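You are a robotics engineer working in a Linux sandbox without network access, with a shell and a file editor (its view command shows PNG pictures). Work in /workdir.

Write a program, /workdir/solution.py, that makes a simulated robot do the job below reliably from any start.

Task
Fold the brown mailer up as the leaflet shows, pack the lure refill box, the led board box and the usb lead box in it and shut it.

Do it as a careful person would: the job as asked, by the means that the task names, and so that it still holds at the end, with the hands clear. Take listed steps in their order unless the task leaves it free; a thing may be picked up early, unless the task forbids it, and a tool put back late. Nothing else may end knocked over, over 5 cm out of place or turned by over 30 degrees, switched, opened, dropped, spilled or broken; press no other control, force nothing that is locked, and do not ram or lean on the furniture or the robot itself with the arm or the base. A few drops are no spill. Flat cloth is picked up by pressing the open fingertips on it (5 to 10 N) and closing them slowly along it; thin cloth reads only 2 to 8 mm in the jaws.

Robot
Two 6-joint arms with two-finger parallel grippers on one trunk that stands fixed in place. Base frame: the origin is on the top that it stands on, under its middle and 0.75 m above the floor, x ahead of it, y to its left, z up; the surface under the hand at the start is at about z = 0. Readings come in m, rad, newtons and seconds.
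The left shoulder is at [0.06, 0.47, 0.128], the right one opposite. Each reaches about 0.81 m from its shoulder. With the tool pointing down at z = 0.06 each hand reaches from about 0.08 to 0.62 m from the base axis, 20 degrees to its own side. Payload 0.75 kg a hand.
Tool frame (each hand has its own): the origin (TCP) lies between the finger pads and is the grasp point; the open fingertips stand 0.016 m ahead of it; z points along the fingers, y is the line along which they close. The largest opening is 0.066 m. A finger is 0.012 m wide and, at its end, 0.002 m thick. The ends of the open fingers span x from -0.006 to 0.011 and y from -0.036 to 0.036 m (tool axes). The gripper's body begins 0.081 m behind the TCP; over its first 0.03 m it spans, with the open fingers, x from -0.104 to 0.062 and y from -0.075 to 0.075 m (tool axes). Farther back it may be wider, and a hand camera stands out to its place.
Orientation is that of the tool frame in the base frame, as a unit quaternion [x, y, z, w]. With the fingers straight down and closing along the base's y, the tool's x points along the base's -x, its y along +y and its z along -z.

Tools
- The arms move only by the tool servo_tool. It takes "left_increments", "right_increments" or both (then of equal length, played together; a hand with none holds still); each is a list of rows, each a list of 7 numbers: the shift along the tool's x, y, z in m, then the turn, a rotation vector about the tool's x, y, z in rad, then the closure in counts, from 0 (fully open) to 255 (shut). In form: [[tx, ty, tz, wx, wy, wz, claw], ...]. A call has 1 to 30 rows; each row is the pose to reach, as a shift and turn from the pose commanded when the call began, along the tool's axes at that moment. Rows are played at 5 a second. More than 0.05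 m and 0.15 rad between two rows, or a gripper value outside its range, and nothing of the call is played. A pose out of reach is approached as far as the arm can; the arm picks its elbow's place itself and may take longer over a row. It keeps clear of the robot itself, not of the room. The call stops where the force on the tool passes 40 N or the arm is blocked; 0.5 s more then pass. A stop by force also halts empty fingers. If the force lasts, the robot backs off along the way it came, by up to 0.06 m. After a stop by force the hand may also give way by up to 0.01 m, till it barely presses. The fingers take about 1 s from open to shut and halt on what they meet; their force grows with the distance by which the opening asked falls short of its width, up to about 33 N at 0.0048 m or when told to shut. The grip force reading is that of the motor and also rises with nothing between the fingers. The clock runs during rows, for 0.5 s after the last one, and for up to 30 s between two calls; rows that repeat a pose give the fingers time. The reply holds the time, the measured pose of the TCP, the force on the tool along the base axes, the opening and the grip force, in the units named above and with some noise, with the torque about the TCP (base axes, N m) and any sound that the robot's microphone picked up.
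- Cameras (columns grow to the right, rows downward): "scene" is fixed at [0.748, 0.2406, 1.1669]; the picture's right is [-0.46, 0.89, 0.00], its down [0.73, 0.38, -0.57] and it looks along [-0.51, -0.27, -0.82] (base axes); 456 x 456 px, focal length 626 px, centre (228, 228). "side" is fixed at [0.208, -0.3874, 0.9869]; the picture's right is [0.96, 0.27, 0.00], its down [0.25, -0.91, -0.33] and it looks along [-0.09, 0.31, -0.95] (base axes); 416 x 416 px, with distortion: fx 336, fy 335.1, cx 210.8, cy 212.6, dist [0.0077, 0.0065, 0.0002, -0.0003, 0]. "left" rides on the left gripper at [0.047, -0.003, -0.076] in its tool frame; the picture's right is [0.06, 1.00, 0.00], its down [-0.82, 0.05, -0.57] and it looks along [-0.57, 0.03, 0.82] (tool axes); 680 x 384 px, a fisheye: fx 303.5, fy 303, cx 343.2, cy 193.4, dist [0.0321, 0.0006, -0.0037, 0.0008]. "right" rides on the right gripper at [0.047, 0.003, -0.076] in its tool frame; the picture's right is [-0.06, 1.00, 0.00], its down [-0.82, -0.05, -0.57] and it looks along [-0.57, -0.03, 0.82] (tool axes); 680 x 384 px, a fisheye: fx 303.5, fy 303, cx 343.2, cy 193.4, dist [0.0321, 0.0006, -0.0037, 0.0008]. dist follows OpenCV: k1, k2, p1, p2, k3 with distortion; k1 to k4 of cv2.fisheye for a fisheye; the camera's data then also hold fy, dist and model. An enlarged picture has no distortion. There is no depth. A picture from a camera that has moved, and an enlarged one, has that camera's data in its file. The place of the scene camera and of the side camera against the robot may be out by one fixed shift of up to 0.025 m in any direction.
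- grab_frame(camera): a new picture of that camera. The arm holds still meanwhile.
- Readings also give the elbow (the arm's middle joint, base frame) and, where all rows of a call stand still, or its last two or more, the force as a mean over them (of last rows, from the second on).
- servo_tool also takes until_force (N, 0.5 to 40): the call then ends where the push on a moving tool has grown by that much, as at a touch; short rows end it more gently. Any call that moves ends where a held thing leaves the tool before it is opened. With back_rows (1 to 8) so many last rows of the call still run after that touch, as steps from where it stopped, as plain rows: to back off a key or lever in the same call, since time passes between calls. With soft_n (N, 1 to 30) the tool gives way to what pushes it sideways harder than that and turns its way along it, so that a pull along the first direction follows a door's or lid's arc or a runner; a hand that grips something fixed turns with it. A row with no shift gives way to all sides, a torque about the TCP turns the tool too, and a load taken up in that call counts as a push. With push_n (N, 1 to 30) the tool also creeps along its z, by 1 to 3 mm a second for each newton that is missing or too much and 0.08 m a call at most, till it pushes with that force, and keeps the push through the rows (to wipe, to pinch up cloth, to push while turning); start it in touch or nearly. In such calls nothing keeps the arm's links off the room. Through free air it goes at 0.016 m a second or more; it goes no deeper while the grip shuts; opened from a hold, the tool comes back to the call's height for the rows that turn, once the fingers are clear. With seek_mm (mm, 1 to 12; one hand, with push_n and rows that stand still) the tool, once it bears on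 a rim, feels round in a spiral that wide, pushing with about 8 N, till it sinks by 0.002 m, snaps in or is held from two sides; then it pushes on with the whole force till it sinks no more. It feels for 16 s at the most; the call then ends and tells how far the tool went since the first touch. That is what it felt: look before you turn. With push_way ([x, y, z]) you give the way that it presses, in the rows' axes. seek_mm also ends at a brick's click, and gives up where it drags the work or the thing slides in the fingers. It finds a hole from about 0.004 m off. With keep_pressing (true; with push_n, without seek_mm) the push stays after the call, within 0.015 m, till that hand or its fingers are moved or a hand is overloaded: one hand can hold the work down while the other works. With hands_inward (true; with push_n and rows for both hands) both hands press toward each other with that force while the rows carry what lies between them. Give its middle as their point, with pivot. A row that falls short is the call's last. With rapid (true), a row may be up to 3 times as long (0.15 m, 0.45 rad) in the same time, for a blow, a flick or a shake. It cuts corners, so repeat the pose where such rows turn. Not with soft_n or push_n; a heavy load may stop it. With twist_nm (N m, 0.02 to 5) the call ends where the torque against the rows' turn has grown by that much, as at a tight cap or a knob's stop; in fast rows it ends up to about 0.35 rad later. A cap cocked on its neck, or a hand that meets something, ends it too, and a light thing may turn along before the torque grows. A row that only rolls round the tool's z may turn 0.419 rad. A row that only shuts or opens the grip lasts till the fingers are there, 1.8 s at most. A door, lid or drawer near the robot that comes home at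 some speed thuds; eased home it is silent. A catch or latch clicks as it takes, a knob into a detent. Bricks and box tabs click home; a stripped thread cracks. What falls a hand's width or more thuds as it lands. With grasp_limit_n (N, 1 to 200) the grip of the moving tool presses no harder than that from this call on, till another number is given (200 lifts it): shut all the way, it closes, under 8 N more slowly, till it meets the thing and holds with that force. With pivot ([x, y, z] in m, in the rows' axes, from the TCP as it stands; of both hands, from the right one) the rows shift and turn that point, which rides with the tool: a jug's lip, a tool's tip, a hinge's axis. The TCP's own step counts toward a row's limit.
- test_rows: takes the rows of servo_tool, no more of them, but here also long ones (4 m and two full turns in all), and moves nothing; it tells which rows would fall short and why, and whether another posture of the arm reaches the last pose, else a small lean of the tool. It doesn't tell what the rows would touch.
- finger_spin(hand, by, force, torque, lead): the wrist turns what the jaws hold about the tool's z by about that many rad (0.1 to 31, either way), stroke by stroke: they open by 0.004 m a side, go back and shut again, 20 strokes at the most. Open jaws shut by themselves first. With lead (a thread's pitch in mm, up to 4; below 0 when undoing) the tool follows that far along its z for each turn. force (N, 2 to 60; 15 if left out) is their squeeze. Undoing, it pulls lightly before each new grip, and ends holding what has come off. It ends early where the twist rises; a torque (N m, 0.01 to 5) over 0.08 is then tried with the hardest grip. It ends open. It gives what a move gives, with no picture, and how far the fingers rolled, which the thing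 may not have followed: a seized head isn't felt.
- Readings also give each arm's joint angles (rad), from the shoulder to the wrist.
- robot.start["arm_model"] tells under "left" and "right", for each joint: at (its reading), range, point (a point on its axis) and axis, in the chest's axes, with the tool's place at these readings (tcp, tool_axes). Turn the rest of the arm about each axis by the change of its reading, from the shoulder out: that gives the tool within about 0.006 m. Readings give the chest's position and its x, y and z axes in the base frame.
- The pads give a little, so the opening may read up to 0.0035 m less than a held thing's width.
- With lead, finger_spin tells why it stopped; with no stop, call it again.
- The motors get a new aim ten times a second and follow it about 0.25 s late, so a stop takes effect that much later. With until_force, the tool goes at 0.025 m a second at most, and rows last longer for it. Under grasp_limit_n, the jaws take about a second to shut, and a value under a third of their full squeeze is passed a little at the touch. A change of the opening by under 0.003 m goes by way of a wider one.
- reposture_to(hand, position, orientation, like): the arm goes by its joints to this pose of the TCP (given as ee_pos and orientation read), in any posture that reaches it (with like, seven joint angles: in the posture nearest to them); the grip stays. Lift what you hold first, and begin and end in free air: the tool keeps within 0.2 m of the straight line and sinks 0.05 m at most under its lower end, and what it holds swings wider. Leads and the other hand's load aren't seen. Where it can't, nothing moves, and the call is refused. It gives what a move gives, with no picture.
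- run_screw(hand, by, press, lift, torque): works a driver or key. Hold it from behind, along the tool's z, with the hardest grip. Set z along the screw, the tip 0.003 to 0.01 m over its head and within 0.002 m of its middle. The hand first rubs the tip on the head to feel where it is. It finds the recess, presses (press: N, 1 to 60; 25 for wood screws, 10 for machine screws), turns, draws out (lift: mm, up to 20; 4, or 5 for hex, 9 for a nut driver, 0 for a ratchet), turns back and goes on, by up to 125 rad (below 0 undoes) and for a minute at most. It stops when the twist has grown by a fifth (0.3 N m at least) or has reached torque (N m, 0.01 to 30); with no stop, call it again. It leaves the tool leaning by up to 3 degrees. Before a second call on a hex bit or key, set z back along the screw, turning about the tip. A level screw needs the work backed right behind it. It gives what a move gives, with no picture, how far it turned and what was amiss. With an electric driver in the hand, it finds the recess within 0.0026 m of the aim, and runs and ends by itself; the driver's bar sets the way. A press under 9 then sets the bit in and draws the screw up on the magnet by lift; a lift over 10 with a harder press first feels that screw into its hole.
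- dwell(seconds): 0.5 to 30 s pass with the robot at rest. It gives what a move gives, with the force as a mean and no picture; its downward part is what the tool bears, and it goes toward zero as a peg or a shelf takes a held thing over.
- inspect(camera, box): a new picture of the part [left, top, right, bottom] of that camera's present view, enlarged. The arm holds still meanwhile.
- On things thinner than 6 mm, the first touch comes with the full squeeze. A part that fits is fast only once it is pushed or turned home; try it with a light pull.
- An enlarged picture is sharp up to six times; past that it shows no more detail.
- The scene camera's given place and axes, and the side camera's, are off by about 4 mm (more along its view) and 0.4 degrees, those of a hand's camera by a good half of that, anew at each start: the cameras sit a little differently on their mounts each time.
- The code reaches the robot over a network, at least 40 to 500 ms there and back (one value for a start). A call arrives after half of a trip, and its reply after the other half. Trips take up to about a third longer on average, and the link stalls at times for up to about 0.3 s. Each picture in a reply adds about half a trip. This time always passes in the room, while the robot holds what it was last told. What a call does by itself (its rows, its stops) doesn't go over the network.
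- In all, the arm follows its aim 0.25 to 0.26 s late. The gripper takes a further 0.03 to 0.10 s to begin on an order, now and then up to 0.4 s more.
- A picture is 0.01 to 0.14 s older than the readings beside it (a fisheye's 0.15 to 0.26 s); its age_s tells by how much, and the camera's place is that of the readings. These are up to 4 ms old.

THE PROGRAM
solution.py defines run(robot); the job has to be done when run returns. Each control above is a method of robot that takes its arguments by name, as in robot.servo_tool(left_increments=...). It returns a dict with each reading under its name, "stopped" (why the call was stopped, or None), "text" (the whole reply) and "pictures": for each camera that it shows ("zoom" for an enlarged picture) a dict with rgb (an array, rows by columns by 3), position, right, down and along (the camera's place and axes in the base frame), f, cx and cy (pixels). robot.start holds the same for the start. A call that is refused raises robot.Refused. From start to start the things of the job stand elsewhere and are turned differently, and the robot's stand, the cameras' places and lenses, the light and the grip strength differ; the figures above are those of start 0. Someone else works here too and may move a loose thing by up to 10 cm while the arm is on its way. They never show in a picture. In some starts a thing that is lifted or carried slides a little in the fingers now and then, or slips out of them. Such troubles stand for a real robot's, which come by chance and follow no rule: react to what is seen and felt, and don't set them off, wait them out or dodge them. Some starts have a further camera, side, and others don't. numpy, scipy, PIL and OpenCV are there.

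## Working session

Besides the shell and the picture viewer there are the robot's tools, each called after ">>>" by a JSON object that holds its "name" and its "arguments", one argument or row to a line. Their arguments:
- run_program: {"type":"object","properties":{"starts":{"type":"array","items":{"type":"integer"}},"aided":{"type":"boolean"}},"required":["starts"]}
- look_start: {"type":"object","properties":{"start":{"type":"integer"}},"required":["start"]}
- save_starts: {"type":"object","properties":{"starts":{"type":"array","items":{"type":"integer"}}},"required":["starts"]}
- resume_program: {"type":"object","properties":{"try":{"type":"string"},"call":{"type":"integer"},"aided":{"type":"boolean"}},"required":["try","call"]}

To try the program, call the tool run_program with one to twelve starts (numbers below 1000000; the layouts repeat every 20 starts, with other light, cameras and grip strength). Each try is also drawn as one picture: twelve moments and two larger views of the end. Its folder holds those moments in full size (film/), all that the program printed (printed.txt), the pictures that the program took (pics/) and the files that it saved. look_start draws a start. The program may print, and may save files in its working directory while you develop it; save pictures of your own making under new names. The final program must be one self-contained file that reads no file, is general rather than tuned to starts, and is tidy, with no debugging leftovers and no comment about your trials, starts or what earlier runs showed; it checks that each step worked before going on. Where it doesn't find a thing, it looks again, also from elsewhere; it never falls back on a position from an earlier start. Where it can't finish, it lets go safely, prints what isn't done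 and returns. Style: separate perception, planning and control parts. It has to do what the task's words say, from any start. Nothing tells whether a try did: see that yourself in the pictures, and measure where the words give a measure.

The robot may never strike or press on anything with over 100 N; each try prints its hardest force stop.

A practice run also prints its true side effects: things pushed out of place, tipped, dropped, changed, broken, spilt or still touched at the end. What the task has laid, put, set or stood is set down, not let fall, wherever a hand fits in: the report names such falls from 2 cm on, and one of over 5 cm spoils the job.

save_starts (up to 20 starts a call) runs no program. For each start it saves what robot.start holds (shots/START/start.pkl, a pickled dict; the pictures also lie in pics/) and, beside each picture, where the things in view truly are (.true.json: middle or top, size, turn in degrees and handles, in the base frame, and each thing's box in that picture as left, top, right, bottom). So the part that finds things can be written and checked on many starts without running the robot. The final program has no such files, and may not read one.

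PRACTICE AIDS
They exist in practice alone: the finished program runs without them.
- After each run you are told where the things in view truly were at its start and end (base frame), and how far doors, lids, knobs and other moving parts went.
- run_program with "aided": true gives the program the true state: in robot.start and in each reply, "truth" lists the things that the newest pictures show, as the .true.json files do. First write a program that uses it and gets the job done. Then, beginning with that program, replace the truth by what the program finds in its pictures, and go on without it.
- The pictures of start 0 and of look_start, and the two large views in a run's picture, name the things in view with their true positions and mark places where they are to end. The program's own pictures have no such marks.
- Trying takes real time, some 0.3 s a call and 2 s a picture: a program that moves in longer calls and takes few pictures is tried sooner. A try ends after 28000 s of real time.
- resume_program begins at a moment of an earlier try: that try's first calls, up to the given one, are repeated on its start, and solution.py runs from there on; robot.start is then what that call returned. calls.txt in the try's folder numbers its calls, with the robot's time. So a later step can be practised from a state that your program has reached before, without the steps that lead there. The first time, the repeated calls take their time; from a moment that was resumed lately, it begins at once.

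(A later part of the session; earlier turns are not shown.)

```bash
cd /workdir; cat src/a_geometry.py src/b_mailer.py src/c_robot.py
```

```text
"""Fold a roll-end mailer from its flat blank, pack three small boxes in it and shut it.

Lengths are in millimetres and angles in radians, unless a name or call says degrees.
Poses are 4 x 4 matrices in the robot's base frame.
"""
import functools
import itertools
from collections import namedtuple

import cv2
import numpy as np
from scipy import fft, ndimage, optimize, sparse
from scipy.sparse import csgraph
from scipy.spatial.distance import cdist
from scipy.spatial.transform import Rotation

# ======================================================================================
# Geometry
# ======================================================================================

X, Y, Z = np.eye(3)
rad = np.radians


def vec(*values):
    return np.array(values, float)


def unit(v):
    v = np.asarray(v, float)
    return v / (np.linalg.norm(v, axis=-1, keepdims=True) + 1e-12)


def wrap(angle):
    return (angle + np.pi) % (2 * np.pi) - np.pi


def turn(rotvec):
    """Rotation matrix of a rotation vector."""
    return cv2.Rodrigues(np.asarray(rotvec, float))[0]


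def rotvec(R):
    return Rotation.from_matrix(R[:3, :3]).as_rotvec()


def pose(R=np.eye(3), p=(0, 0, 0)):
    T = np.eye(4)
    T[:3, :3] = R
    T[:3, 3] = p
    return T


def planar(x, y, yaw):
    return pose(turn(Z * yaw), (x, y, 0))


def heading(T):
    return np.arctan2(T[1, 0], T[0, 0])


def inverse(T):
    return pose(T[:3, :3].T, -T[:3, :3].T @ T[:3, 3])


def apply(T, points):
    return np.asarray(points, float) @ T[:3, :3].T + T[:3, 3]


def about(point, axis, angle):
    """The motion that turns space about a line."""
    R = turn(np.asarray(axis) * angle)
    return pose(R, point - R @ point)


def nudged(T, step):
    """T shifted by step[:3] and turned about its own origin by step[3:], in base axes."""
    return pose(turn(step[3:]) @ T[:3, :3], T[:3, 3] + step[:3])


def blend(A, B, share):
    return nudged(A, share * difference(A, B))


def difference(A, B):
    return np.concatenate([B[:3, 3] - A[:3, 3], rotvec(B[:3, :3] @ A[:3, :3].T)])


def axes(z, y):
    """Orientation with this z axis and its y axis as near to y as can be."""
    z = unit(z)
    y = unit(y - z * (y @ z))
    return np.column_stack([np.cross(y, z), y, z])


class Polygon:
    """A convex figure in the plane."""

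    def __init__(self, points):
        self.outline = cv2.convexHull(np.array(points, np.float32))[:, 0].astype(float)
        sides = unit(np.roll(self.outline, -1, 0) - self.outline)
        self.normals = np.column_stack([sides[:, 1], -sides[:, 0]])
        self.offsets = np.sum(self.normals * self.outline, 1)

    def beyond(self, xy):
        """How far points lie outside it (negative inside)."""
        return (xy @ self.normals.T - self.offsets).max(-1)


# ======================================================================================
# The mailer: a tree of stiff panels joined by creases
# ======================================================================================
# Mailer frame: origin under the middle of the floor, x to the right, y toward the lid.

CARD = 3.0
FRONT_Y, BACK_Y, LID_Y, TUCK_Y, TUCK_END = -56.5, 56.5, 119.5, 229.1, 285.4
OUTER_X, TOP_X, INNER_X, INNER_END = 93.3, 156.5, 163.2, 223.7
EAR_X, EAR_END, WING_X, WING_END = 90.0, 142.0, 82.0, 135.8
WALL = 63.0


class Panel(Polygon):
    """A convex piece of card, given where it lies in the flat blank."""

    def __init__(self, parent, hinge, outward, outline):
        super().__init__(outline)
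        self.parent = parent
        self.hinge = vec(*hinge, CARD / 2)
        self.outward = vec(*outward, 0)
        self.axis = np.cross(self.outward, Z)
        self.length = np.max((self.outline - hinge) @ outward)


def make_panels():
    def both_x(half):
        return half + [(-x, y) for x, y in half[::-1]]

    def both_y(half):
        return half + [(x, -y) for x, y in half[::-1]]

    panels = {
        "floor": Panel(None, (0, 0), (0, 1), both_x([(OUTER_X, FRONT_Y), (OUTER_X, BACK_Y)])),
        "front": Panel("floor", (0, FRONT_Y), (0, -1), both_x([(EAR_X, FRONT_Y), (EAR_X, FRONT_Y - WALL)])),
        "back": Panel("floor", (0, BACK_Y), (0, 1), both_x([(EAR_X, BACK_Y), (EAR_X, LID_Y)])),
        "lid": Panel("back", (0, LID_Y), (0, 1), both_x([(WING_X, LID_Y), (WING_X, TUCK_Y)])),
        "tuck": Panel("lid", (0, TUCK_Y), (0, 1), both_x(
            [(77.2, TUCK_Y), (77.2, 263.5), (75.5, 272), (70.7, 279), (63.5, 283.7), (55, TUCK_END)])),
    }
    ear = [(EAR_X, 60.3), (138, 60.3), (EAR_END, 64), (EAR_END, 101.5), (117.5, 115.5), (EAR_X, 117.3)]
    wing = [(WING_X, 122), (90, 123), (98, 126.5), (109, 134), (118, 143), (127, 154), (WING_END, 168),
            (WING_END, 203), (WING_X, 221.5)]
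    for s in (-1, 1):
        def add(name, parent, x, outline):
            panels[name, s] = Panel(parent, (s * x, 0), (s, 0), [(s * u, v) for u, v in outline])

        add("front ear", "front", EAR_X, [(x, -y) for x, y in ear])
        add("back ear", "back", EAR_X, ear)
        add("wing", "lid", WING_X, wing)
        add("outer", "floor", OUTER_X, both_y([(OUTER_X, 57.5), (TOP_X, 57.5)]))
        add("top", ("outer", s), TOP_X, both_y([(TOP_X, 53.7), (INNER_X, 53.7)]))
        add("inner", ("top", s), INNER_X, both_y([(INNER_X, 53.7), (INNER_END, 50.7)]))
    return panels


PANELS = make_panels()
NAMES = list(PANELS)
CREASES = NAMES[1:]


class Mailer:
    """Where the mailer stands and how far each crease is folded."""

    def __init__(self, place, folds=None):
        self.place = place
        self.folds = dict(folds or dict.fromkeys(CREASES, 0.0))

    def folded(self, changes):
        return Mailer(self.place, {**self.folds, **changes})

    def moved(self, place):
        return Mailer(place, self.folds)

    def frames(self):
        """For each panel, the motion from the flat blank to where it is now."""
        frames = {"floor": self.place}
        for name in CREASES:
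            panel = PANELS[name]
            frames[name] = frames[panel.parent] @ about(panel.hinge, panel.axis, self.folds[name])
        return frames


# ======================================================================================
# The robot: kinematics and shape
# ======================================================================================

SHOULDERS = {"left": vec(60, 470, 128), "right": vec(60, -470, 128)}
OTHER = {"left": "right", "right": "left"}
UPPER_ARM, FOREARM, HAND, CROOK = 305.9, 300.0, 199.7, 0.1974
JOINT_LOW = vec(-2.2, -1.3, 0.38, -2.75, 0.22, -2.85)
JOINT_HIGH = vec(2.2, 1.17, 2.85, 2.75, 2.1, 2.85)
OPEN, TIP, TIP_X = 66.0, 16.0, 1.7
CAMERA_AT, CAMERA_LOOKS = vec(47, 0, -76), vec(-0.57, 0, 0.82)


def spin(axis, angles):
    """A stack of rotations about the y (1) or z (2) axis."""
    i, j = (axis + 1) % 3, (axis + 2) % 3
    R = np.zeros(np.shape(angles) + (3, 3))
    R[..., axis, axis] = 1
    R[..., i, i] = R[..., j, j] = np.cos(angles)
    R[..., j, i] = np.sin(angles)
    R[..., i, j] = -R[..., j, i]
    return R


def stack_poses(R, p):
    T = np.zeros(np.broadcast_shapes(R.shape[:-2], p.shape[:-1]) + (4, 4))
    T[..., :3, :3], T[..., :3, 3], T[..., 3, 3] = R, p, 1
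    return T


def links(q):
    """Tool pose, elbow, wrist and joint axes in the shoulder's frame, for any stack of joint angles."""
    q = np.moveaxis(np.asarray(q), -1, 0)
    waist = spin(2, q[0])
    elbow = UPPER_ARM * (waist @ spin(1, q[1] + CROOK))[..., 2]
    fore = waist @ spin(1, q[1] + q[2])
    wrist = elbow + FOREARM * fore[..., 2]
    rolled = fore @ spin(2, q[3])
    R = rolled @ spin(1, q[4]) @ spin(2, q[5])
    hinges = [waist[..., 2], waist[..., 1], waist[..., 1], fore[..., 2], rolled[..., 1], R[..., 2]]
    return stack_poses(R, wrist + HAND * R[..., 2]), elbow, wrist, hinges


def solve_joints(T):
    """Joint angles for tool poses in the shoulder's frame; too far a pose gives a straight elbow."""
    w = T[..., :3, 3] - HAND * T[..., :3, 2]
    out = np.hypot(w[..., 0], w[..., 1])
    bend = np.arccos(np.clip((out ** 2 + w[..., 2] ** 2 - UPPER_ARM ** 2 - FOREARM ** 2)
                             / (2 * UPPER_ARM * FOREARM), -1, 1))
    lean = np.arctan2(out, w[..., 2]) - np.arctan2(FOREARM * np.sin(bend), UPPER_ARM + FOREARM * np.cos(bend))
    waist = np.arctan2(w[..., 1], w[..., 0])
    Q = np.swapaxes(spin(2, waist) @ spin(1, lean + bend), -1, -2) @ T[..., :3, :3]
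    return np.stack([waist, lean - CROOK, bend + CROOK, np.arctan2(Q[..., 1, 2], Q[..., 0, 2]),
                     np.arccos(np.clip(Q[..., 2, 2], -1, 1)), np.arctan2(Q[..., 2, 1], -Q[..., 2, 0])], -1)


def joint_room(q):
    """How far the joint that is nearest to the end of its working range is from it."""
    return np.minimum(q - JOINT_LOW, JOINT_HIGH - q).min(-1)


class Chain:
    """One arm as it truly is: errors of the joints' zeros, of its base and of its camera's mount."""

    SPREAD = vec(.02, .015, .015, .08, .04, .05, 5, 5, 3, .007, .007, .002, 2.5, 2.5, 2.5, .005, .005, .005)

    def __init__(self, side, errors=np.zeros(18)):
        self.side, self.errors = side, errors
        self.zeros = errors[:6]
        self.nominal = pose(p=SHOULDERS[side])
        self.base = nudged(self.nominal, errors[6:12])

    def tool(self, q):
        return self.base @ links(q)[0]

    def joints(self, T):
        return solve_joints(inverse(self.base) @ T)

    def camera(self, read_q, read_pose):
        """The true pose of the hand's camera, from the joints and camera pose as they were read."""
        mount = inverse(self.nominal @ links(read_q)[0]) @ read_pose
        return self.tool(read_q + self.zeros) @ nudged(mount, self.errors[12:])

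    def spheres(self, q):
        """Centres of the balls that cover upper arm and forearm; their radii are ARM_RADII."""
        _, elbow, wrist, _ = links(q)
        shares = np.linspace(0.2, 1, 7)[:, None]
        elbow, wrist = elbow[..., None, :], wrist[..., None, :]
        return apply(self.base, np.concatenate([shares * elbow, elbow + shares * (wrist - elbow)], -2))


ARM_RADII = vec(55, 50, 45, 45, 55, 65, 65, 50, 45, 45, 45, 45, 45, 45)


class Frustum:
    """A convex piece of the hand between two rectangles (x from, x to, y from, y to, depth behind the tips)."""

    def __init__(self, near, far):
        ends = [[(x, y, TIP - s) for x, y in ((x0, y0), (x1, y0), (x1, y1), (x0, y1))] for x0, x1, y0, y1, s in (near, far)]
        a, b = np.array(ends, float)
        self.corners = np.vstack([a, b])
        flanks = np.cross(b - a, np.roll(a, -1, 0) - a)
        self.normals = np.vstack([unit(flanks), Z, -Z])
        self.offsets = np.sum(self.normals * np.vstack([a, a[0], b[0]]), 1)
        rims = np.vstack([a, (a + np.roll(a, -1, 0)) / 2]), np.vstack([b, (b + np.roll(b, -1, 0)) / 2])
        self.skin = np.vstack([rims[0] + share * (rims[1] - rims[0]) for share in (0, 0.5, 1)])


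FINGERS = [Frustum(*[(x0, x1, *sorted((0, s * y)), depth) for x0, x1, y, depth in ends])
           for s in (-1, 1) for ends in (((-4.3, 7.7, 2.3, 0), (-28, 30, 25, 60)), ((-28, 30, 25, 60), (-26, 26, 36, 97)))]
FINGER_SIDES = vec(-1, -1, 1, 1)
PALM = [Frustum((-24, 24, -75, 75, 95), (-28, 28, -60, 60, 140)),
        Frustum((-30, 30, -38, 38, 140), (-30, 30, -38, 38, 215)),
        Frustum((28, 64, -18, 18, 78), (20, 64, -18, 18, 125)),
        Frustum((-108, -55, -25, 25, 102), (-116, -28, -25, 25, 160))]
PIECES = FINGERS + PALM
PIECE_SLIDES = np.concatenate([FINGER_SIDES / 2, np.zeros(len(PALM))])[:, None] * Y
PIECE_NORMALS = np.array([piece.normals for piece in PIECES])
PIECE_OFFSETS = np.array([piece.offsets for piece in PIECES])
PIECE_SKINS = np.array([piece.skin for piece in PIECES])


POLE_LOW, POLE_HIGH, POLE_RADIUS, FOOT_RADIUS = vec(0, 0, 95), vec(-240, 0, 800), 20.0, 47.0
BASE_RADIUS, PLATE_RADIUS = 72.0, 108.0


def piece_offsets(opening):
    return PIECE_OFFSETS + opening * np.sum(PIECE_NORMALS * PIECE_SLIDES[:, None], -1)


def hand_skin(T, opening):
    """Points on the hand's surface, by piece, for any stack of tool poses."""
    local = PIECE_SKINS + np.asarray(opening)[..., None, None, None] * PIECE_SLIDES[:, None]
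    return local @ np.swapaxes(T[..., None, :3, :3], -1, -2) + T[..., None, None, :3, 3]


def hand_gaps(T, opening, points):
    """For each piece of the hand, about how far the nearest of the points is from it (negative inside)."""
    local = ((points - T[:3, 3]) @ T[:3, :3]).astype(np.float32)
    heights = PIECE_NORMALS.astype(np.float32) @ local.T - piece_offsets(opening)[..., None].astype(np.float32)
    return heights.max(1).min(1)
```

```bash
cd /workdir; cat src/e_planning.py src/e_strokes.py
```

```text
# ======================================================================================
# Planning
# ======================================================================================

NO_FORCE = np.zeros(3)
Key = namedtuple("Key", "tool opening force squeeze", defaults=(NO_FORCE, 0.0))


def dense(keys, stride, swivel):
    """The keys with more put between them, so that no step shifts or turns the tool by more than given."""
    out = [keys[0]]
    for a, b in zip(keys, keys[1:]):
        step = difference(a.tool, b.tool)
        count = int(np.ceil(max(np.linalg.norm(step[:3]) / stride, np.linalg.norm(step[3:]) / swivel,
                                np.linalg.norm(b.force - a.force) / 5, abs(b.opening - a.opening) / 9, 1e-3)))
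        for share in np.arange(1, count + 1) / count:
            out.append(Key(nudged(a.tool, share * step), *(u + share * (v - u) for u, v in zip(a[1:], b[1:]))))
    return out


def joint_path(waypoints, stride, swivel):
    """Joint angles along straight lines in joint space, spaced by the tool's shift and turn."""
    out = [waypoints[0]]
    for a, b in zip(waypoints, waypoints[1:]):
        shares = np.linspace(0, 1, 41)
        T = links(a + shares[:, None] * (b - a))[0]
        shift = np.linalg.norm(np.diff(T[:, :3, 3], axis=0), axis=1)
        angle = np.arccos(np.clip((np.sum(T[1:, :3, :3] * T[:-1, :3, :3], (1, 2)) - 1) / 2, -1, 1))
        length = np.cumsum([0, *np.maximum(np.maximum(shift / stride, angle / swivel), np.abs(b - a).max() / 40 / 0.15)])
        count = max(1, int(np.ceil(length[-1])))
        out += [a + share * (b - a) for share in np.interp(np.arange(1, count + 1) / count * length[-1], length, shares)]
    return np.array(out)


def make_card_points(spacing=7.0):
    """Points that cover the blank, and the panel of each."""
    grid = np.stack(np.meshgrid(np.arange(-224, 225, spacing), np.arange(-119, 286, spacing)), -1).reshape(-1, 2)
    points, panels = [EDGES.point], [EDGES.panel]
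    for index, panel in enumerate(PANELS.values()):
        inside = np.vstack([grid[panel.beyond(grid) < -2], panel.outline])
        points.append(np.column_stack([inside, np.full(len(inside), CARD / 2)]))
        panels.append(np.full(len(inside), index))
    return np.vstack(points), np.concatenate(panels)


CARD_POINTS, CARD_PANELS = make_card_points()


def card_points(mailer):
    frames = mailer.frames()
    T = np.array([frames[name] for name in NAMES])[CARD_PANELS]
    return np.einsum("nij,nj->ni", T[:, :3, :3], CARD_POINTS) + T[:, :3, 3]


def box_gap(points, half):
    excess = np.abs(points) - half
    return np.linalg.norm(np.maximum(excess, 0), axis=-1) + np.minimum(excess.max(-1), 0)


def post_gap(points, centre, radius, height):
    return np.maximum(np.linalg.norm(points[..., :2] - centre[:2], axis=-1) - radius, points[..., 2] - height)


class Room:
    """The things that stay where they are. Gaps are measured from any stack of points."""

    CELL, CORNER, CELLS = 6.0, vec(-300, -620, 3), (190, 207, 60)

    def __init__(self, board=None, leaflet=None, table=None):
        self.board, self.leaflet, self.table = board, leaflet, table

    @staticmethod
    def pole_gap(points):
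        way = unit(POLE_HIGH - POLE_LOW)
        offset = points - POLE_LOW
        shaft = np.linalg.norm(offset - np.maximum(offset @ way, 0)[..., None] * way, axis=-1) - POLE_RADIUS
        return np.minimum(shaft, post_gap(points, POLE_LOW, FOOT_RADIUS, POLE_LOW[2]))

    @staticmethod
    def base_gap(points):
        points = np.concatenate([points[..., :1], np.abs(points[..., 1:2]), points[..., 2:]], -1)
        shoulder = SHOULDERS["left"]
        return np.minimum.reduce([post_gap(points, shoulder, BASE_RADIUS, 170), post_gap(points, shoulder, PLATE_RADIUS, 25),
                                  box_gap(points - (shoulder * vec(1, 1, 0) - 135 * X), vec(75, 55, 75))])

    def things_gap(self, points):
        gap = np.full(points.shape[:-1], 500.0)
        if self.board is not None:
            local = apply(inverse(self.board), points)
            gap = np.minimum(box_gap(local, BOARD_SIZE * vec(0.5, 0.5, 1)), box_gap(local, vec(52, 128, 30)))
        if self.leaflet is not None:
            local = apply(inverse(self.leaflet), points)
            slope = local @ unit(vec(0, -LEAFLET_SIZE[2], LEAFLET_SIZE[1])) - LEAFLET_SIZE[1:].prod() / 2 / np.hypot(*LEAFLET_SIZE[1:])
            gap = np.minimum(gap, np.maximum(box_gap(local, LEAFLET_SIZE * vec(0.5, 0.5, 1)), slope) - 10)
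        return gap

    def gap(self, points):
        """The robot keeps some distance from itself, which counts as part of it."""
        return np.minimum(np.minimum(self.pole_gap(points), self.base_gap(points)) - 15, self.things_gap(points))

    def field(self):
        """The gap on a grid. Card that lies flat passes under the pole's foot, so the lowest layer leaves that out."""
        points = np.moveaxis(np.indices(self.CELLS, np.float32), 0, -1) * self.CELL + self.CORNER
        field = np.array([self.gap(layer) for layer in points], np.float32)
        field[:, :, 0] = np.minimum(self.base_gap(points[:, :, 0]), self.things_gap(points[:, :, 0]))
        return field

    def coarse_gap(self, points):
        cells = np.moveaxis((points - self.CORNER) / self.CELL + 0.5, -1, 0).astype(int)
        return self.field.ravel()[np.ravel_multi_index(cells, self.CELLS, mode="clip")]

    def card_gap(self, places, points):
        """For a stack of places: how far these points of the mailer are from the fixed things."""
        points = points[np.unique(np.round(points / 22), axis=0, return_index=True)[1]]
        return np.concatenate([self.coarse_gap(points @ np.swapaxes(part[:, :3, :3], 1, 2) + part[:, None, :3, 3]).min(1)
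                               for part in np.array_split(places, len(places) // 1000 + 1)])

    def support(self, places, spots):
        """For a stack of places: how far these spots of the mailer's plane lie within the table's rim."""
        xy = spots @ np.swapaxes(places[:, :2, :2], 1, 2) + places[:, None, :2, 3]
        return -self.table.beyond(xy).max(1)

    def arm_gap(self, chain, q, opening, coarse=False):
        """For a stack of postures: how far hand and arm are from the fixed things."""
        skin, balls = hand_skin(chain.tool(q), opening), chain.spheres(q)
        arm = np.minimum(np.minimum(self.pole_gap(balls) - 15, self.things_gap(balls)), balls[..., 2]) - ARM_RADII
        return np.minimum((self.coarse_gap if coarse else self.gap)(skin).min((-1, -2)), arm.min(-1))


def between_arms(chain, q, opening, other_chain, other_q, other_opening):
    """The gap between the two arms in one posture each."""
    T, U = chain.tool(q), other_chain.tool(other_q)
    skins = [hand_skin(tool, op).reshape(-1, 3) for tool, op in ((T, opening), (U, other_opening))]
    balls = [chain.spheres(q), other_chain.spheres(other_q)]
    gaps = [hand_gaps(T, opening, skins[1]).min(), hand_gaps(U, other_opening, skins[0]).min(),
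            (cdist(balls[0], balls[1]) - ARM_RADII - ARM_RADII[:, None]).min(),
            (cdist(skins[0], balls[1]) - ARM_RADII).min(), (cdist(skins[1], balls[0]) - ARM_RADII).min()]
    return min(gaps)


class Surroundings:
    """All that one arm has to keep clear of while it travels: room, table, card and the other arm."""

    def __init__(self, chain, room, card, other):
        self.chain, self.room, self.card, self.other = chain, room, card, other

    def gaps(self, path, opening):
        gaps = self.room.arm_gap(self.chain, path, opening)
        tools = self.chain.tool(path)
        gaps = np.minimum(gaps, hand_skin(tools, opening)[..., 2].min((-1, -2)))
        for i, (q, T, balls) in enumerate(zip(path, tools, self.chain.spheres(path))):
            gaps[i] = min(gaps[i], between_arms(self.chain, q, opening, *self.other) - 15)
            if len(self.card):
                gaps[i] = min(gaps[i], hand_gaps(T, opening, self.card).min(),
                              (cdist(self.card[::3], balls[6:]) - ARM_RADII[6:]).min())
        return gaps

    def passable(self, waypoints, opening, ends):
        """Whether the way keeps 25 mm clear; near its ends it may be as tight as they are."""
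        for stride in (70, 20):
            path = joint_path(waypoints, stride, stride / 200)
            travel = np.cumsum([0, *np.linalg.norm(np.diff(self.chain.tool(path)[:, :3, 3], axis=0), axis=1)])
            needed = np.minimum(np.minimum(ends[0] - 2 + 0.15 * travel, ends[1] - 2 + 0.15 * (travel[-1] - travel)), 25)
            if np.any(self.gaps(path, opening) < needed):
                return False
        return True

    def route(self, start, goal, opening):
        """Waypoints in joint space from start to goal, or None."""
        ends = self.gaps(np.array([start, goal]), opening)
        rng = np.random.default_rng(0)

        def drawn_off(q, up, back):
            T = self.chain.tool(q)
            return np.clip(self.chain.joints(nudged(T, vec(*(up * Z - back * T[:3, 2]), 0, 0, 0))), JOINT_LOW, JOINT_HIGH)

        def ways_out(q):
            tucked = q - vec(0, 0.45, -0.3, 0, 0, 0)
            return [[], [drawn_off(q, 60, 0)], [drawn_off(q, 30, 60)], [drawn_off(q, 150, 0)], [drawn_off(q, 90, 90)],
                    [drawn_off(q, 40, 30), np.clip(tucked, JOINT_LOW, JOINT_HIGH)]]

        options = [a + b[::-1] for a in ways_out(start) for b in ways_out(goal)]
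        for _ in range(150):
            high = (start + goal) / 2 + rng.normal(0, [0.5, 0.2, 0.3, 0.4, 0.3, 0.5]) - vec(0, 0.6, 0, 0, 0, 0)
            a, b = (ways_out(q)[rng.integers(6)] for q in (start, goal))
            options.append(a + [np.clip(high, JOINT_LOW, JOINT_HIGH)] + b[::-1])
        options = [[start, *vias, goal] for vias in options]
        for waypoints in sorted(options, key=lambda w: np.abs(np.diff(w, axis=0) * vec(2, 2, 2, 1, 1, 0.6)).max(1).sum()):
            if self.passable(waypoints, opening, ends):
                return waypoints[1:]
        return None


def viewpoints(chain, target, distances, tilts, count, rng):
    """Postures in which the hand's camera looks at the target."""
    azimuth, roll = rng.uniform(-np.pi, np.pi, (2, count))
    tilt = rad(rng.uniform(*tilts, count))
    camera = spin(2, azimuth) @ spin(1, np.pi - tilt) @ spin(2, roll)
    R = camera @ turn(Y * np.arctan2(-CAMERA_LOOKS[0], CAMERA_LOOKS[2]) * 0.75)
    eye = target - rng.uniform(*distances, (count, 1)) * camera[..., 2]
    q = chain.joints(stack_poses(R, eye - R @ CAMERA_AT))
    return q[joint_room(q) > 0.05]


# ---- Strokes: what a hand does to the mailer, laid out in the mailer's own frame ----

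class Shape:
    """The mailer folded in some way, in its own frame."""

    def __init__(self, folds):
        self.folds = folds
        self.frames = Mailer(np.eye(4), folds).frames()

    def degrees(self, name):
        return np.degrees(self.folds[name])

    def but(self, changes):
        """The same with some creases at other angles, given in degrees."""
        return Shape({**self.folds, **{name: rad(angle) for name, angle in changes.items()}})

    def toward(self, changes, count):
        """The shapes on the way from this one to those changes."""
        return [self.but({name: (1 - share) * self.degrees(name) + share * angle for name, angle in changes.items()})
                for share in np.linspace(0, 1, count)]

    def at(self, name, reach, along, depth=0.0):
        """A point given from a panel's hinge: toward its end, along the hinge, and off its middle plane (inward)."""
        panel = PANELS[name]
        return apply(self.frames[name], panel.hinge + reach * panel.outward + along * panel.axis + depth * Z)

    def way(self, name, direction):
        return self.frames[name][:3, :3] @ direction

    def cloud(self):
        """Points on the card and their panels; of what lies flat only a few, sunk out of the fingertips' way."""
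        points = card_points(Mailer(np.eye(4), self.folds))
        raised = points[:, 2] > 6
        return (np.vstack([points[raised], points[~raised][::40] - 9 * Z]),
                np.append(CARD_PANELS[raised], CARD_PANELS[~raised][::40]))


class Stroke:
    """One way to do a step: keys for the tool in named legs, and the mailer's shape at each key."""

    MARGINS = vec(*[2] * len(FINGERS), *[8] * len(PALM))

    def __init__(self, touches, cost=0.0, **notes):
        self.touches, self.cost, self.notes = [NAMES.index(name) for name in touches], cost, notes
        self.keys, self.shapes, self.legs, self.touching = [], [], [], []

    def add(self, leg, shape, R, point, opening, finger=0, force=NO_FORCE, squeeze=0.0, touching=True):
        """A key with the end of one finger's pad (finger -1 or 1, 0 for between both) at the point."""
        self.keys.append(Key(pose(R, point - R @ vec(TIP_X, finger * opening / 2, TIP)), opening, force, squeeze))
        self.shapes.append(shape)
        self.legs.append(leg)
        self.touching.append(touching)

    def clears(self, cloud=None):
        """Whether the hand keeps off the table and off all card but what its fingers are to touch."""
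        for key, shape, touching in zip(self.keys, self.shapes, self.touching):
            points, panels = cloud or shape.cloud
            heights = hand_skin(key.tool, key.opening)[..., 2]
            if heights[len(FINGERS):].min() < 8 or heights[:len(FINGERS)].min() < -1.5:
                return False
            if (hand_gaps(key.tool, key.opening, points) < self.MARGINS).any():
                others = points[~np.isin(panels, self.touches)] if touching else points
                if ((hand_gaps(key.tool, key.opening, points)[len(FINGERS):] < 6).any()
                        or (hand_gaps(key.tool, key.opening, others) < self.MARGINS).any()):
                    return False
        return True

    def sound(self):
        return self.clears()

    def swept(self):
        """The card in all shapes that it takes during the stroke."""
        clouds = [shape.cloud for shape in {id(shape): shape for shape in self.shapes}.values()]
        return tuple(np.concatenate([cloud[i][::2] for cloud in clouds]) for i in (0, 1))

    def placed(self, place, *legs):
        return [key._replace(tool=place @ key.tool, force=place[:3, :3] @ key.force)
                for key, leg in zip(self.keys, self.legs) if leg in legs or not legs]


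def leaning(outward, out, aside, flip):
    """A tool that closes along `outward` and leans that way by `out` and along the crease by `aside` degrees."""
    out, aside = rad(out), rad(aside)
    up = np.cos(aside) * (np.cos(out) * Z + np.sin(out) * outward) + np.sin(aside) * np.cross(outward, Z)
    return axes(-up, flip * (np.cos(out) * outward - np.sin(out) * Z))


@functools.cache
def pointing(azimuth, lean, roll):
    """A tool whose hand leans toward the azimuth; all in degrees."""
    return spin(2, rad(azimuth)) @ spin(1, rad(lean)) @ spin(2, rad(roll - azimuth)) @ np.diag([-1.0, 1, -1])


def tip_extent(R, direction):
    """How far the shut fingers' end stands out from its middle in a direction."""
    return 6 * abs(R[:, 0] @ direction) + 2.3 * abs(R[:, 1] @ direction)


def settled(degrees):
    """About where a crease comes to rest after being folded so far."""
    return max(0.6 * degrees - 8, 0)


def scissors(shape, name, places, lean, shut=False):
    """One fingertip stands on a flat panel's crease while the other grips its end; then the hand rolls over.

    A panel that already stands steeply slides up the finger as the jaws shut, till it is pinched.
    """
    panel, start, press = PANELS[name], shape.degrees(name), -14 * Z
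    seat = max(panel.length * np.cos(rad(start)) - 59, -3.0)
    leads = np.linspace(start, 90 if shut else start, 4)
    leans = np.linspace(0, lean, 4)
    shapes = [shape.but({name: angle}) for angle in leads + leans]
    after = shape.but({name: settled(leads[-1] + lean)})

    def span(lead):
        return max(panel.length * (np.cos(rad(lead)) - 0.15 * np.sin(rad(lead))) - seat, 2)

    for along, aside, flip in itertools.product(places, (-32, -16, 0, 16, 32), (-1, 1)):
        stroke = Stroke([name, panel.parent], abs(aside) / 40)
        R = leaning(panel.outward, 2.3 if start < 8 else 0, aside, flip)
        anvil = panel.hinge + along * panel.axis + seat * panel.outward + (CARD / 2 + 6 * abs(np.sin(rad(aside)))) * Z
        wide = min(span(start) + 22, 65)
        stroke.add("near", shape, R, anvil + (14 + panel.length * np.sin(rad(start))) * Z, wide, -flip)
        stroke.add("near", shape, R, anvil + 4 * Z, wide, -flip)
        stroke.add("set", shape, R, anvil, wide, -flip, press)
        stroke.add("grip", shape, R, anvil, span(start), -flip, press, 9)
        for lead, angle, turned in list(zip(leads, leans, shapes))[1:]:
            roll = about(panel.hinge, panel.axis, rad(angle))
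            point = apply(roll, anvil) if seat > 0 else anvil
            stroke.add("fold", turned, roll[:3, :3] @ R, point, span(lead), -flip, press, 9)
        stroke.add("open", turned, roll[:3, :3] @ R, point, min(span(leads[-1]) + 14, OPEN), -flip, press)
        wide = min(span(after.degrees(name)) + 22, OPEN)
        stroke.add("leave", after, R, anvil + 3 * Z, wide, -flip)
        stroke.add("leave", after, R, anvil + (14 + panel.length * np.sin(after.folds[name])) * Z, wide, -flip)
        stroke.notes.update(along=along, aside=aside, flip=flip, span=span(leads[-1]))
        yield stroke


def pinches(shape, name, places, way, after, asides=range(-45, 46, 15), pull=0.0):
    """Pinch a panel's end and lead it through a row of shapes; let it spring back to `after`."""
    panel = PANELS[name]
    reach, wide = panel.length - 20, 26.0
    for along, aside, flip in itertools.product(places, asides, (-1, 1)):
        stroke = Stroke([name], abs(aside) / 60, along=along, aside=aside, flip=flip)
        held = leaning(panel.outward, 90, aside, flip)
        R = way[0].way(name, held)
        edge = shape.at(name, panel.length, along + 20 * np.tan(rad(aside)))
        stroke.add("near", shape, R, edge - 18 * R[:, 2], wide, touching=False)
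        stroke.add("near", shape, R, edge + 20 / np.cos(rad(aside)) * R[:, 2], wide)
        stroke.add("grip", way[0], R, way[0].at(name, reach, along), CARD, squeeze=9)
        for led in way[1:]:
            force = pull * led.way(panel.parent, panel.outward)
            stroke.add("fold", led, led.way(name, held), led.at(name, reach, along), CARD, force=force, squeeze=9)
        for led in after:
            stroke.add("back", led, led.way(name, held), led.at(name, reach, along), CARD, squeeze=9)
        R = led.way(name, held)
        stroke.add("open", led, R, led.at(name, reach, along), wide + 10)
        stroke.add("leave", led, R, led.at(name, reach, along) - 45 * R[:, 2], wide + 10)
        yield stroke


def pushes(shape, name, spots, angle, follows=(0, 0.4, 0.8)):
    """Push a panel over to an angle with the shut fingers, from behind."""
    panel, start = PANELS[name], shape.degrees(name)
    way, after = shape.toward({name: angle}, 5), shape.but({name: settled(angle)})
    hinge = shape.way(name, panel.axis)
    for azimuth, lean, roll, follow in itertools.product(range(0, 360, 20), (15, 30, 45, 60, 72), range(0, 360, 90), follows):
        turns = [turn(hinge * rad(follow * (pushed.degrees(name) - start))) @ pointing(azimuth, lean, roll + azimuth)
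                 for pushed in (*way, after)]
        facing = [R[:, 2] @ pushed.way(name, Z) for R, pushed in zip(turns, way)]
        if facing[0] < -0.05 or min(facing[2:]) < 0.42 or max(R[2, 2] for R in turns) > -0.25:
            continue
        for reach, along in spots:
            stroke = Stroke([name], lean / 150 + follow / 3 + 0.6 * ramp(facing[0], 0.45, 0),
                            azimuth=azimuth, lean=lean, roll=roll, follow=follow, along=along)

            def behind(pushed, R, gap):
                return pushed.at(name, reach, along, -CARD / 2 - tip_extent(R, pushed.way(name, Z)) - gap)

            gap = 8 + 40 * max(0.42 - facing[0], 0)
            stroke.add("near", shape, turns[0], behind(shape, turns[0], gap) - 35 * turns[0][:, 2], 0, touching=False)
            stroke.add("near", shape, turns[0], behind(shape, turns[0], gap), 0, touching=False)
            for pushed, R in list(zip(way, turns))[1:]:
                stroke.add("fold", pushed, R, behind(pushed, R, 0), 0)
            stroke.add("back", way[3], turns[3], behind(way[3], turns[3], 0), 0)
            stroke.add("back", after, turns[-1], behind(after, turns[-1], 10), 0)
            stroke.add("leave", after, turns[-1], behind(after, turns[-1], 12) - 35 * turns[-1][:, 2], 0)
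            yield stroke


def presses(shape, spots, push=16.0):
    """Hold the mailer by pressing the shut fingers on one of these spots of card that lies flat."""
    directions = [(0, 0)] + list(itertools.product(range(0, 360, 30), (18, 34, 48)))
    for (x, y), (azimuth, lean), roll in itertools.product(spots, directions, range(0, 360, 45)):
        stroke = Stroke([], lean / 80, x=x, y=y, azimuth=azimuth, lean=lean, roll=roll)
        R = pointing(azimuth, lean, roll)
        tip = vec(x, y, CARD + tip_extent(R, Z))
        stroke.add("near", shape, R, tip + 12 * Z - 25 * R[:, 2], 0)
        stroke.add("near", shape, R, tip + 5 * Z, 0)
        stroke.add("set", shape, R, tip, 0, force=-push * Z)
        yield stroke


# ---- Which arm plays which stroke, and where the mailer has to stand for it ----

Choice = namedtuple("Choice", "cost side stroke joints")
Plan = namedtuple("Plan", "cost work hold")


class Step:
    """The strokes that would do one step, and the holds of which the other hand has to take one."""

    def __init__(self, strokes, holds=()):
        self.strokes, self.holds = list(strokes), list(holds)
        self.tools = [np.array([[key.tool for key in stroke.keys] for stroke in group]) for group in (self.strokes, self.holds)]
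        self.clear_holds = {}

    @staticmethod
    def comfort(q):
        """The cost of playing each row of postures; infinite where the arm cannot."""
        room = joint_room(q).min(-1)
        smooth = np.abs(np.diff(q, axis=-2)).max((-1, -2), initial=0) < 1.3
        return np.where((room > 0) & smooth, 2 * ramp(room, 0.45, 0) ** 2 + ramp(q[..., 4].min(-1), 0.8, 0.2), np.inf)

    def playable(self, group, chain, place):
        strokes = (self.strokes, self.holds)[group]
        q = chain.joints(place @ self.tools[group])
        costs = self.comfort(q) + [stroke.cost for stroke in strokes]
        return [Choice(costs[i], chain.side, strokes[i], q[i]) for i in np.argsort(costs) if costs[i] < np.inf]

    def hold_clears(self, hold):
        if hold not in self.clear_holds:
            self.clear_holds[hold] = hold.clears(self.strokes[0].swept)
        return self.clear_holds[hold]

    def room_left(self, room, places):
        """How far the moving card stays from the fixed things, and the fingertips from the table's rim."""
        tips = np.array([apply(key.tool, TIP * Z) for key in self.strokes[0].keys])
        spots = np.vstack([PANELS["floor"].outline, tips[tips[:, 2] < 12, :2]])
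        return np.minimum(room.card_gap(places, self.strokes[0].swept[0]), room.support(places, spots) + 20)

    def choose(self, chains, room, place, margin=0):
        """The best stroke and arm for it with the mailer at this place, and a hold that keeps out of its way."""
        def free(choice):
            openings = np.array([key.opening for key in choice.stroke.keys])
            return room.arm_gap(chains[choice.side], choice.joints, openings).min() > 8 + margin

        if self.room_left(room, place[None])[0] < 3:
            return None
        options = sorted((c for chain in chains.values() for c in self.playable(0, chain, place)), key=lambda c: c.cost)
        grips, best = {}, None
        for work in itertools.islice((c for c in options if c.stroke.sound and free(c)), 14):
            if not self.holds:
                return Plan(work.cost, work, None)
            if best and work.cost > best.work.cost + 0.4:
                break
            other = OTHER[work.side]
            if other not in grips:
                holds = (c for c in self.playable(1, chains[other], place) if self.hold_clears(c.stroke) and free(c))
                grips[other] = list(itertools.islice(holds, 150))
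            for hold in grips[other]:
                if best and work.cost + hold.cost > best.cost:
                    break
                grip = chains[other], hold.joints[-1], hold.stroke.keys[-1].opening
                if all(between_arms(chains[work.side], q, key.opening, *grip) > 30 + margin
                       for q, key in list(zip(work.joints, work.stroke.keys))[::-1]):
                    best = Plan(work.cost + hold.cost, work, hold)
                    break
        return best

    def promise(self, chains, places):
        """For many places at once, about what the step would cost there if only the arms' reach counted."""
        rng, samples = np.random.default_rng(0), []
        for strokes, tools, good, keys in zip((self.strokes, self.holds), self.tools,
                                              (lambda stroke: stroke.sound, self.hold_clears), (slice(1, None, 2), [-1])):
            picked = list(itertools.islice((i for i in rng.permutation(len(strokes)) if good(strokes[i])), 50))
            samples.append((tools[picked][:, keys], vec(*(strokes[i].cost for i in picked))) if picked else None)

        def least(sample, chain):
            if sample is None:
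                return np.inf
            return np.concatenate([(self.comfort(chain.joints(part[:, None, None] @ sample[0])[..., None, :]).max(-1)
                                    + sample[1]).min(-1) for part in np.array_split(places, len(places) // 200 + 1)])

        return np.minimum(*(least(samples[0], chains[side]) + (least(samples[1], chains[OTHER[side]]) if self.holds else 0)
                            for side in chains))
```

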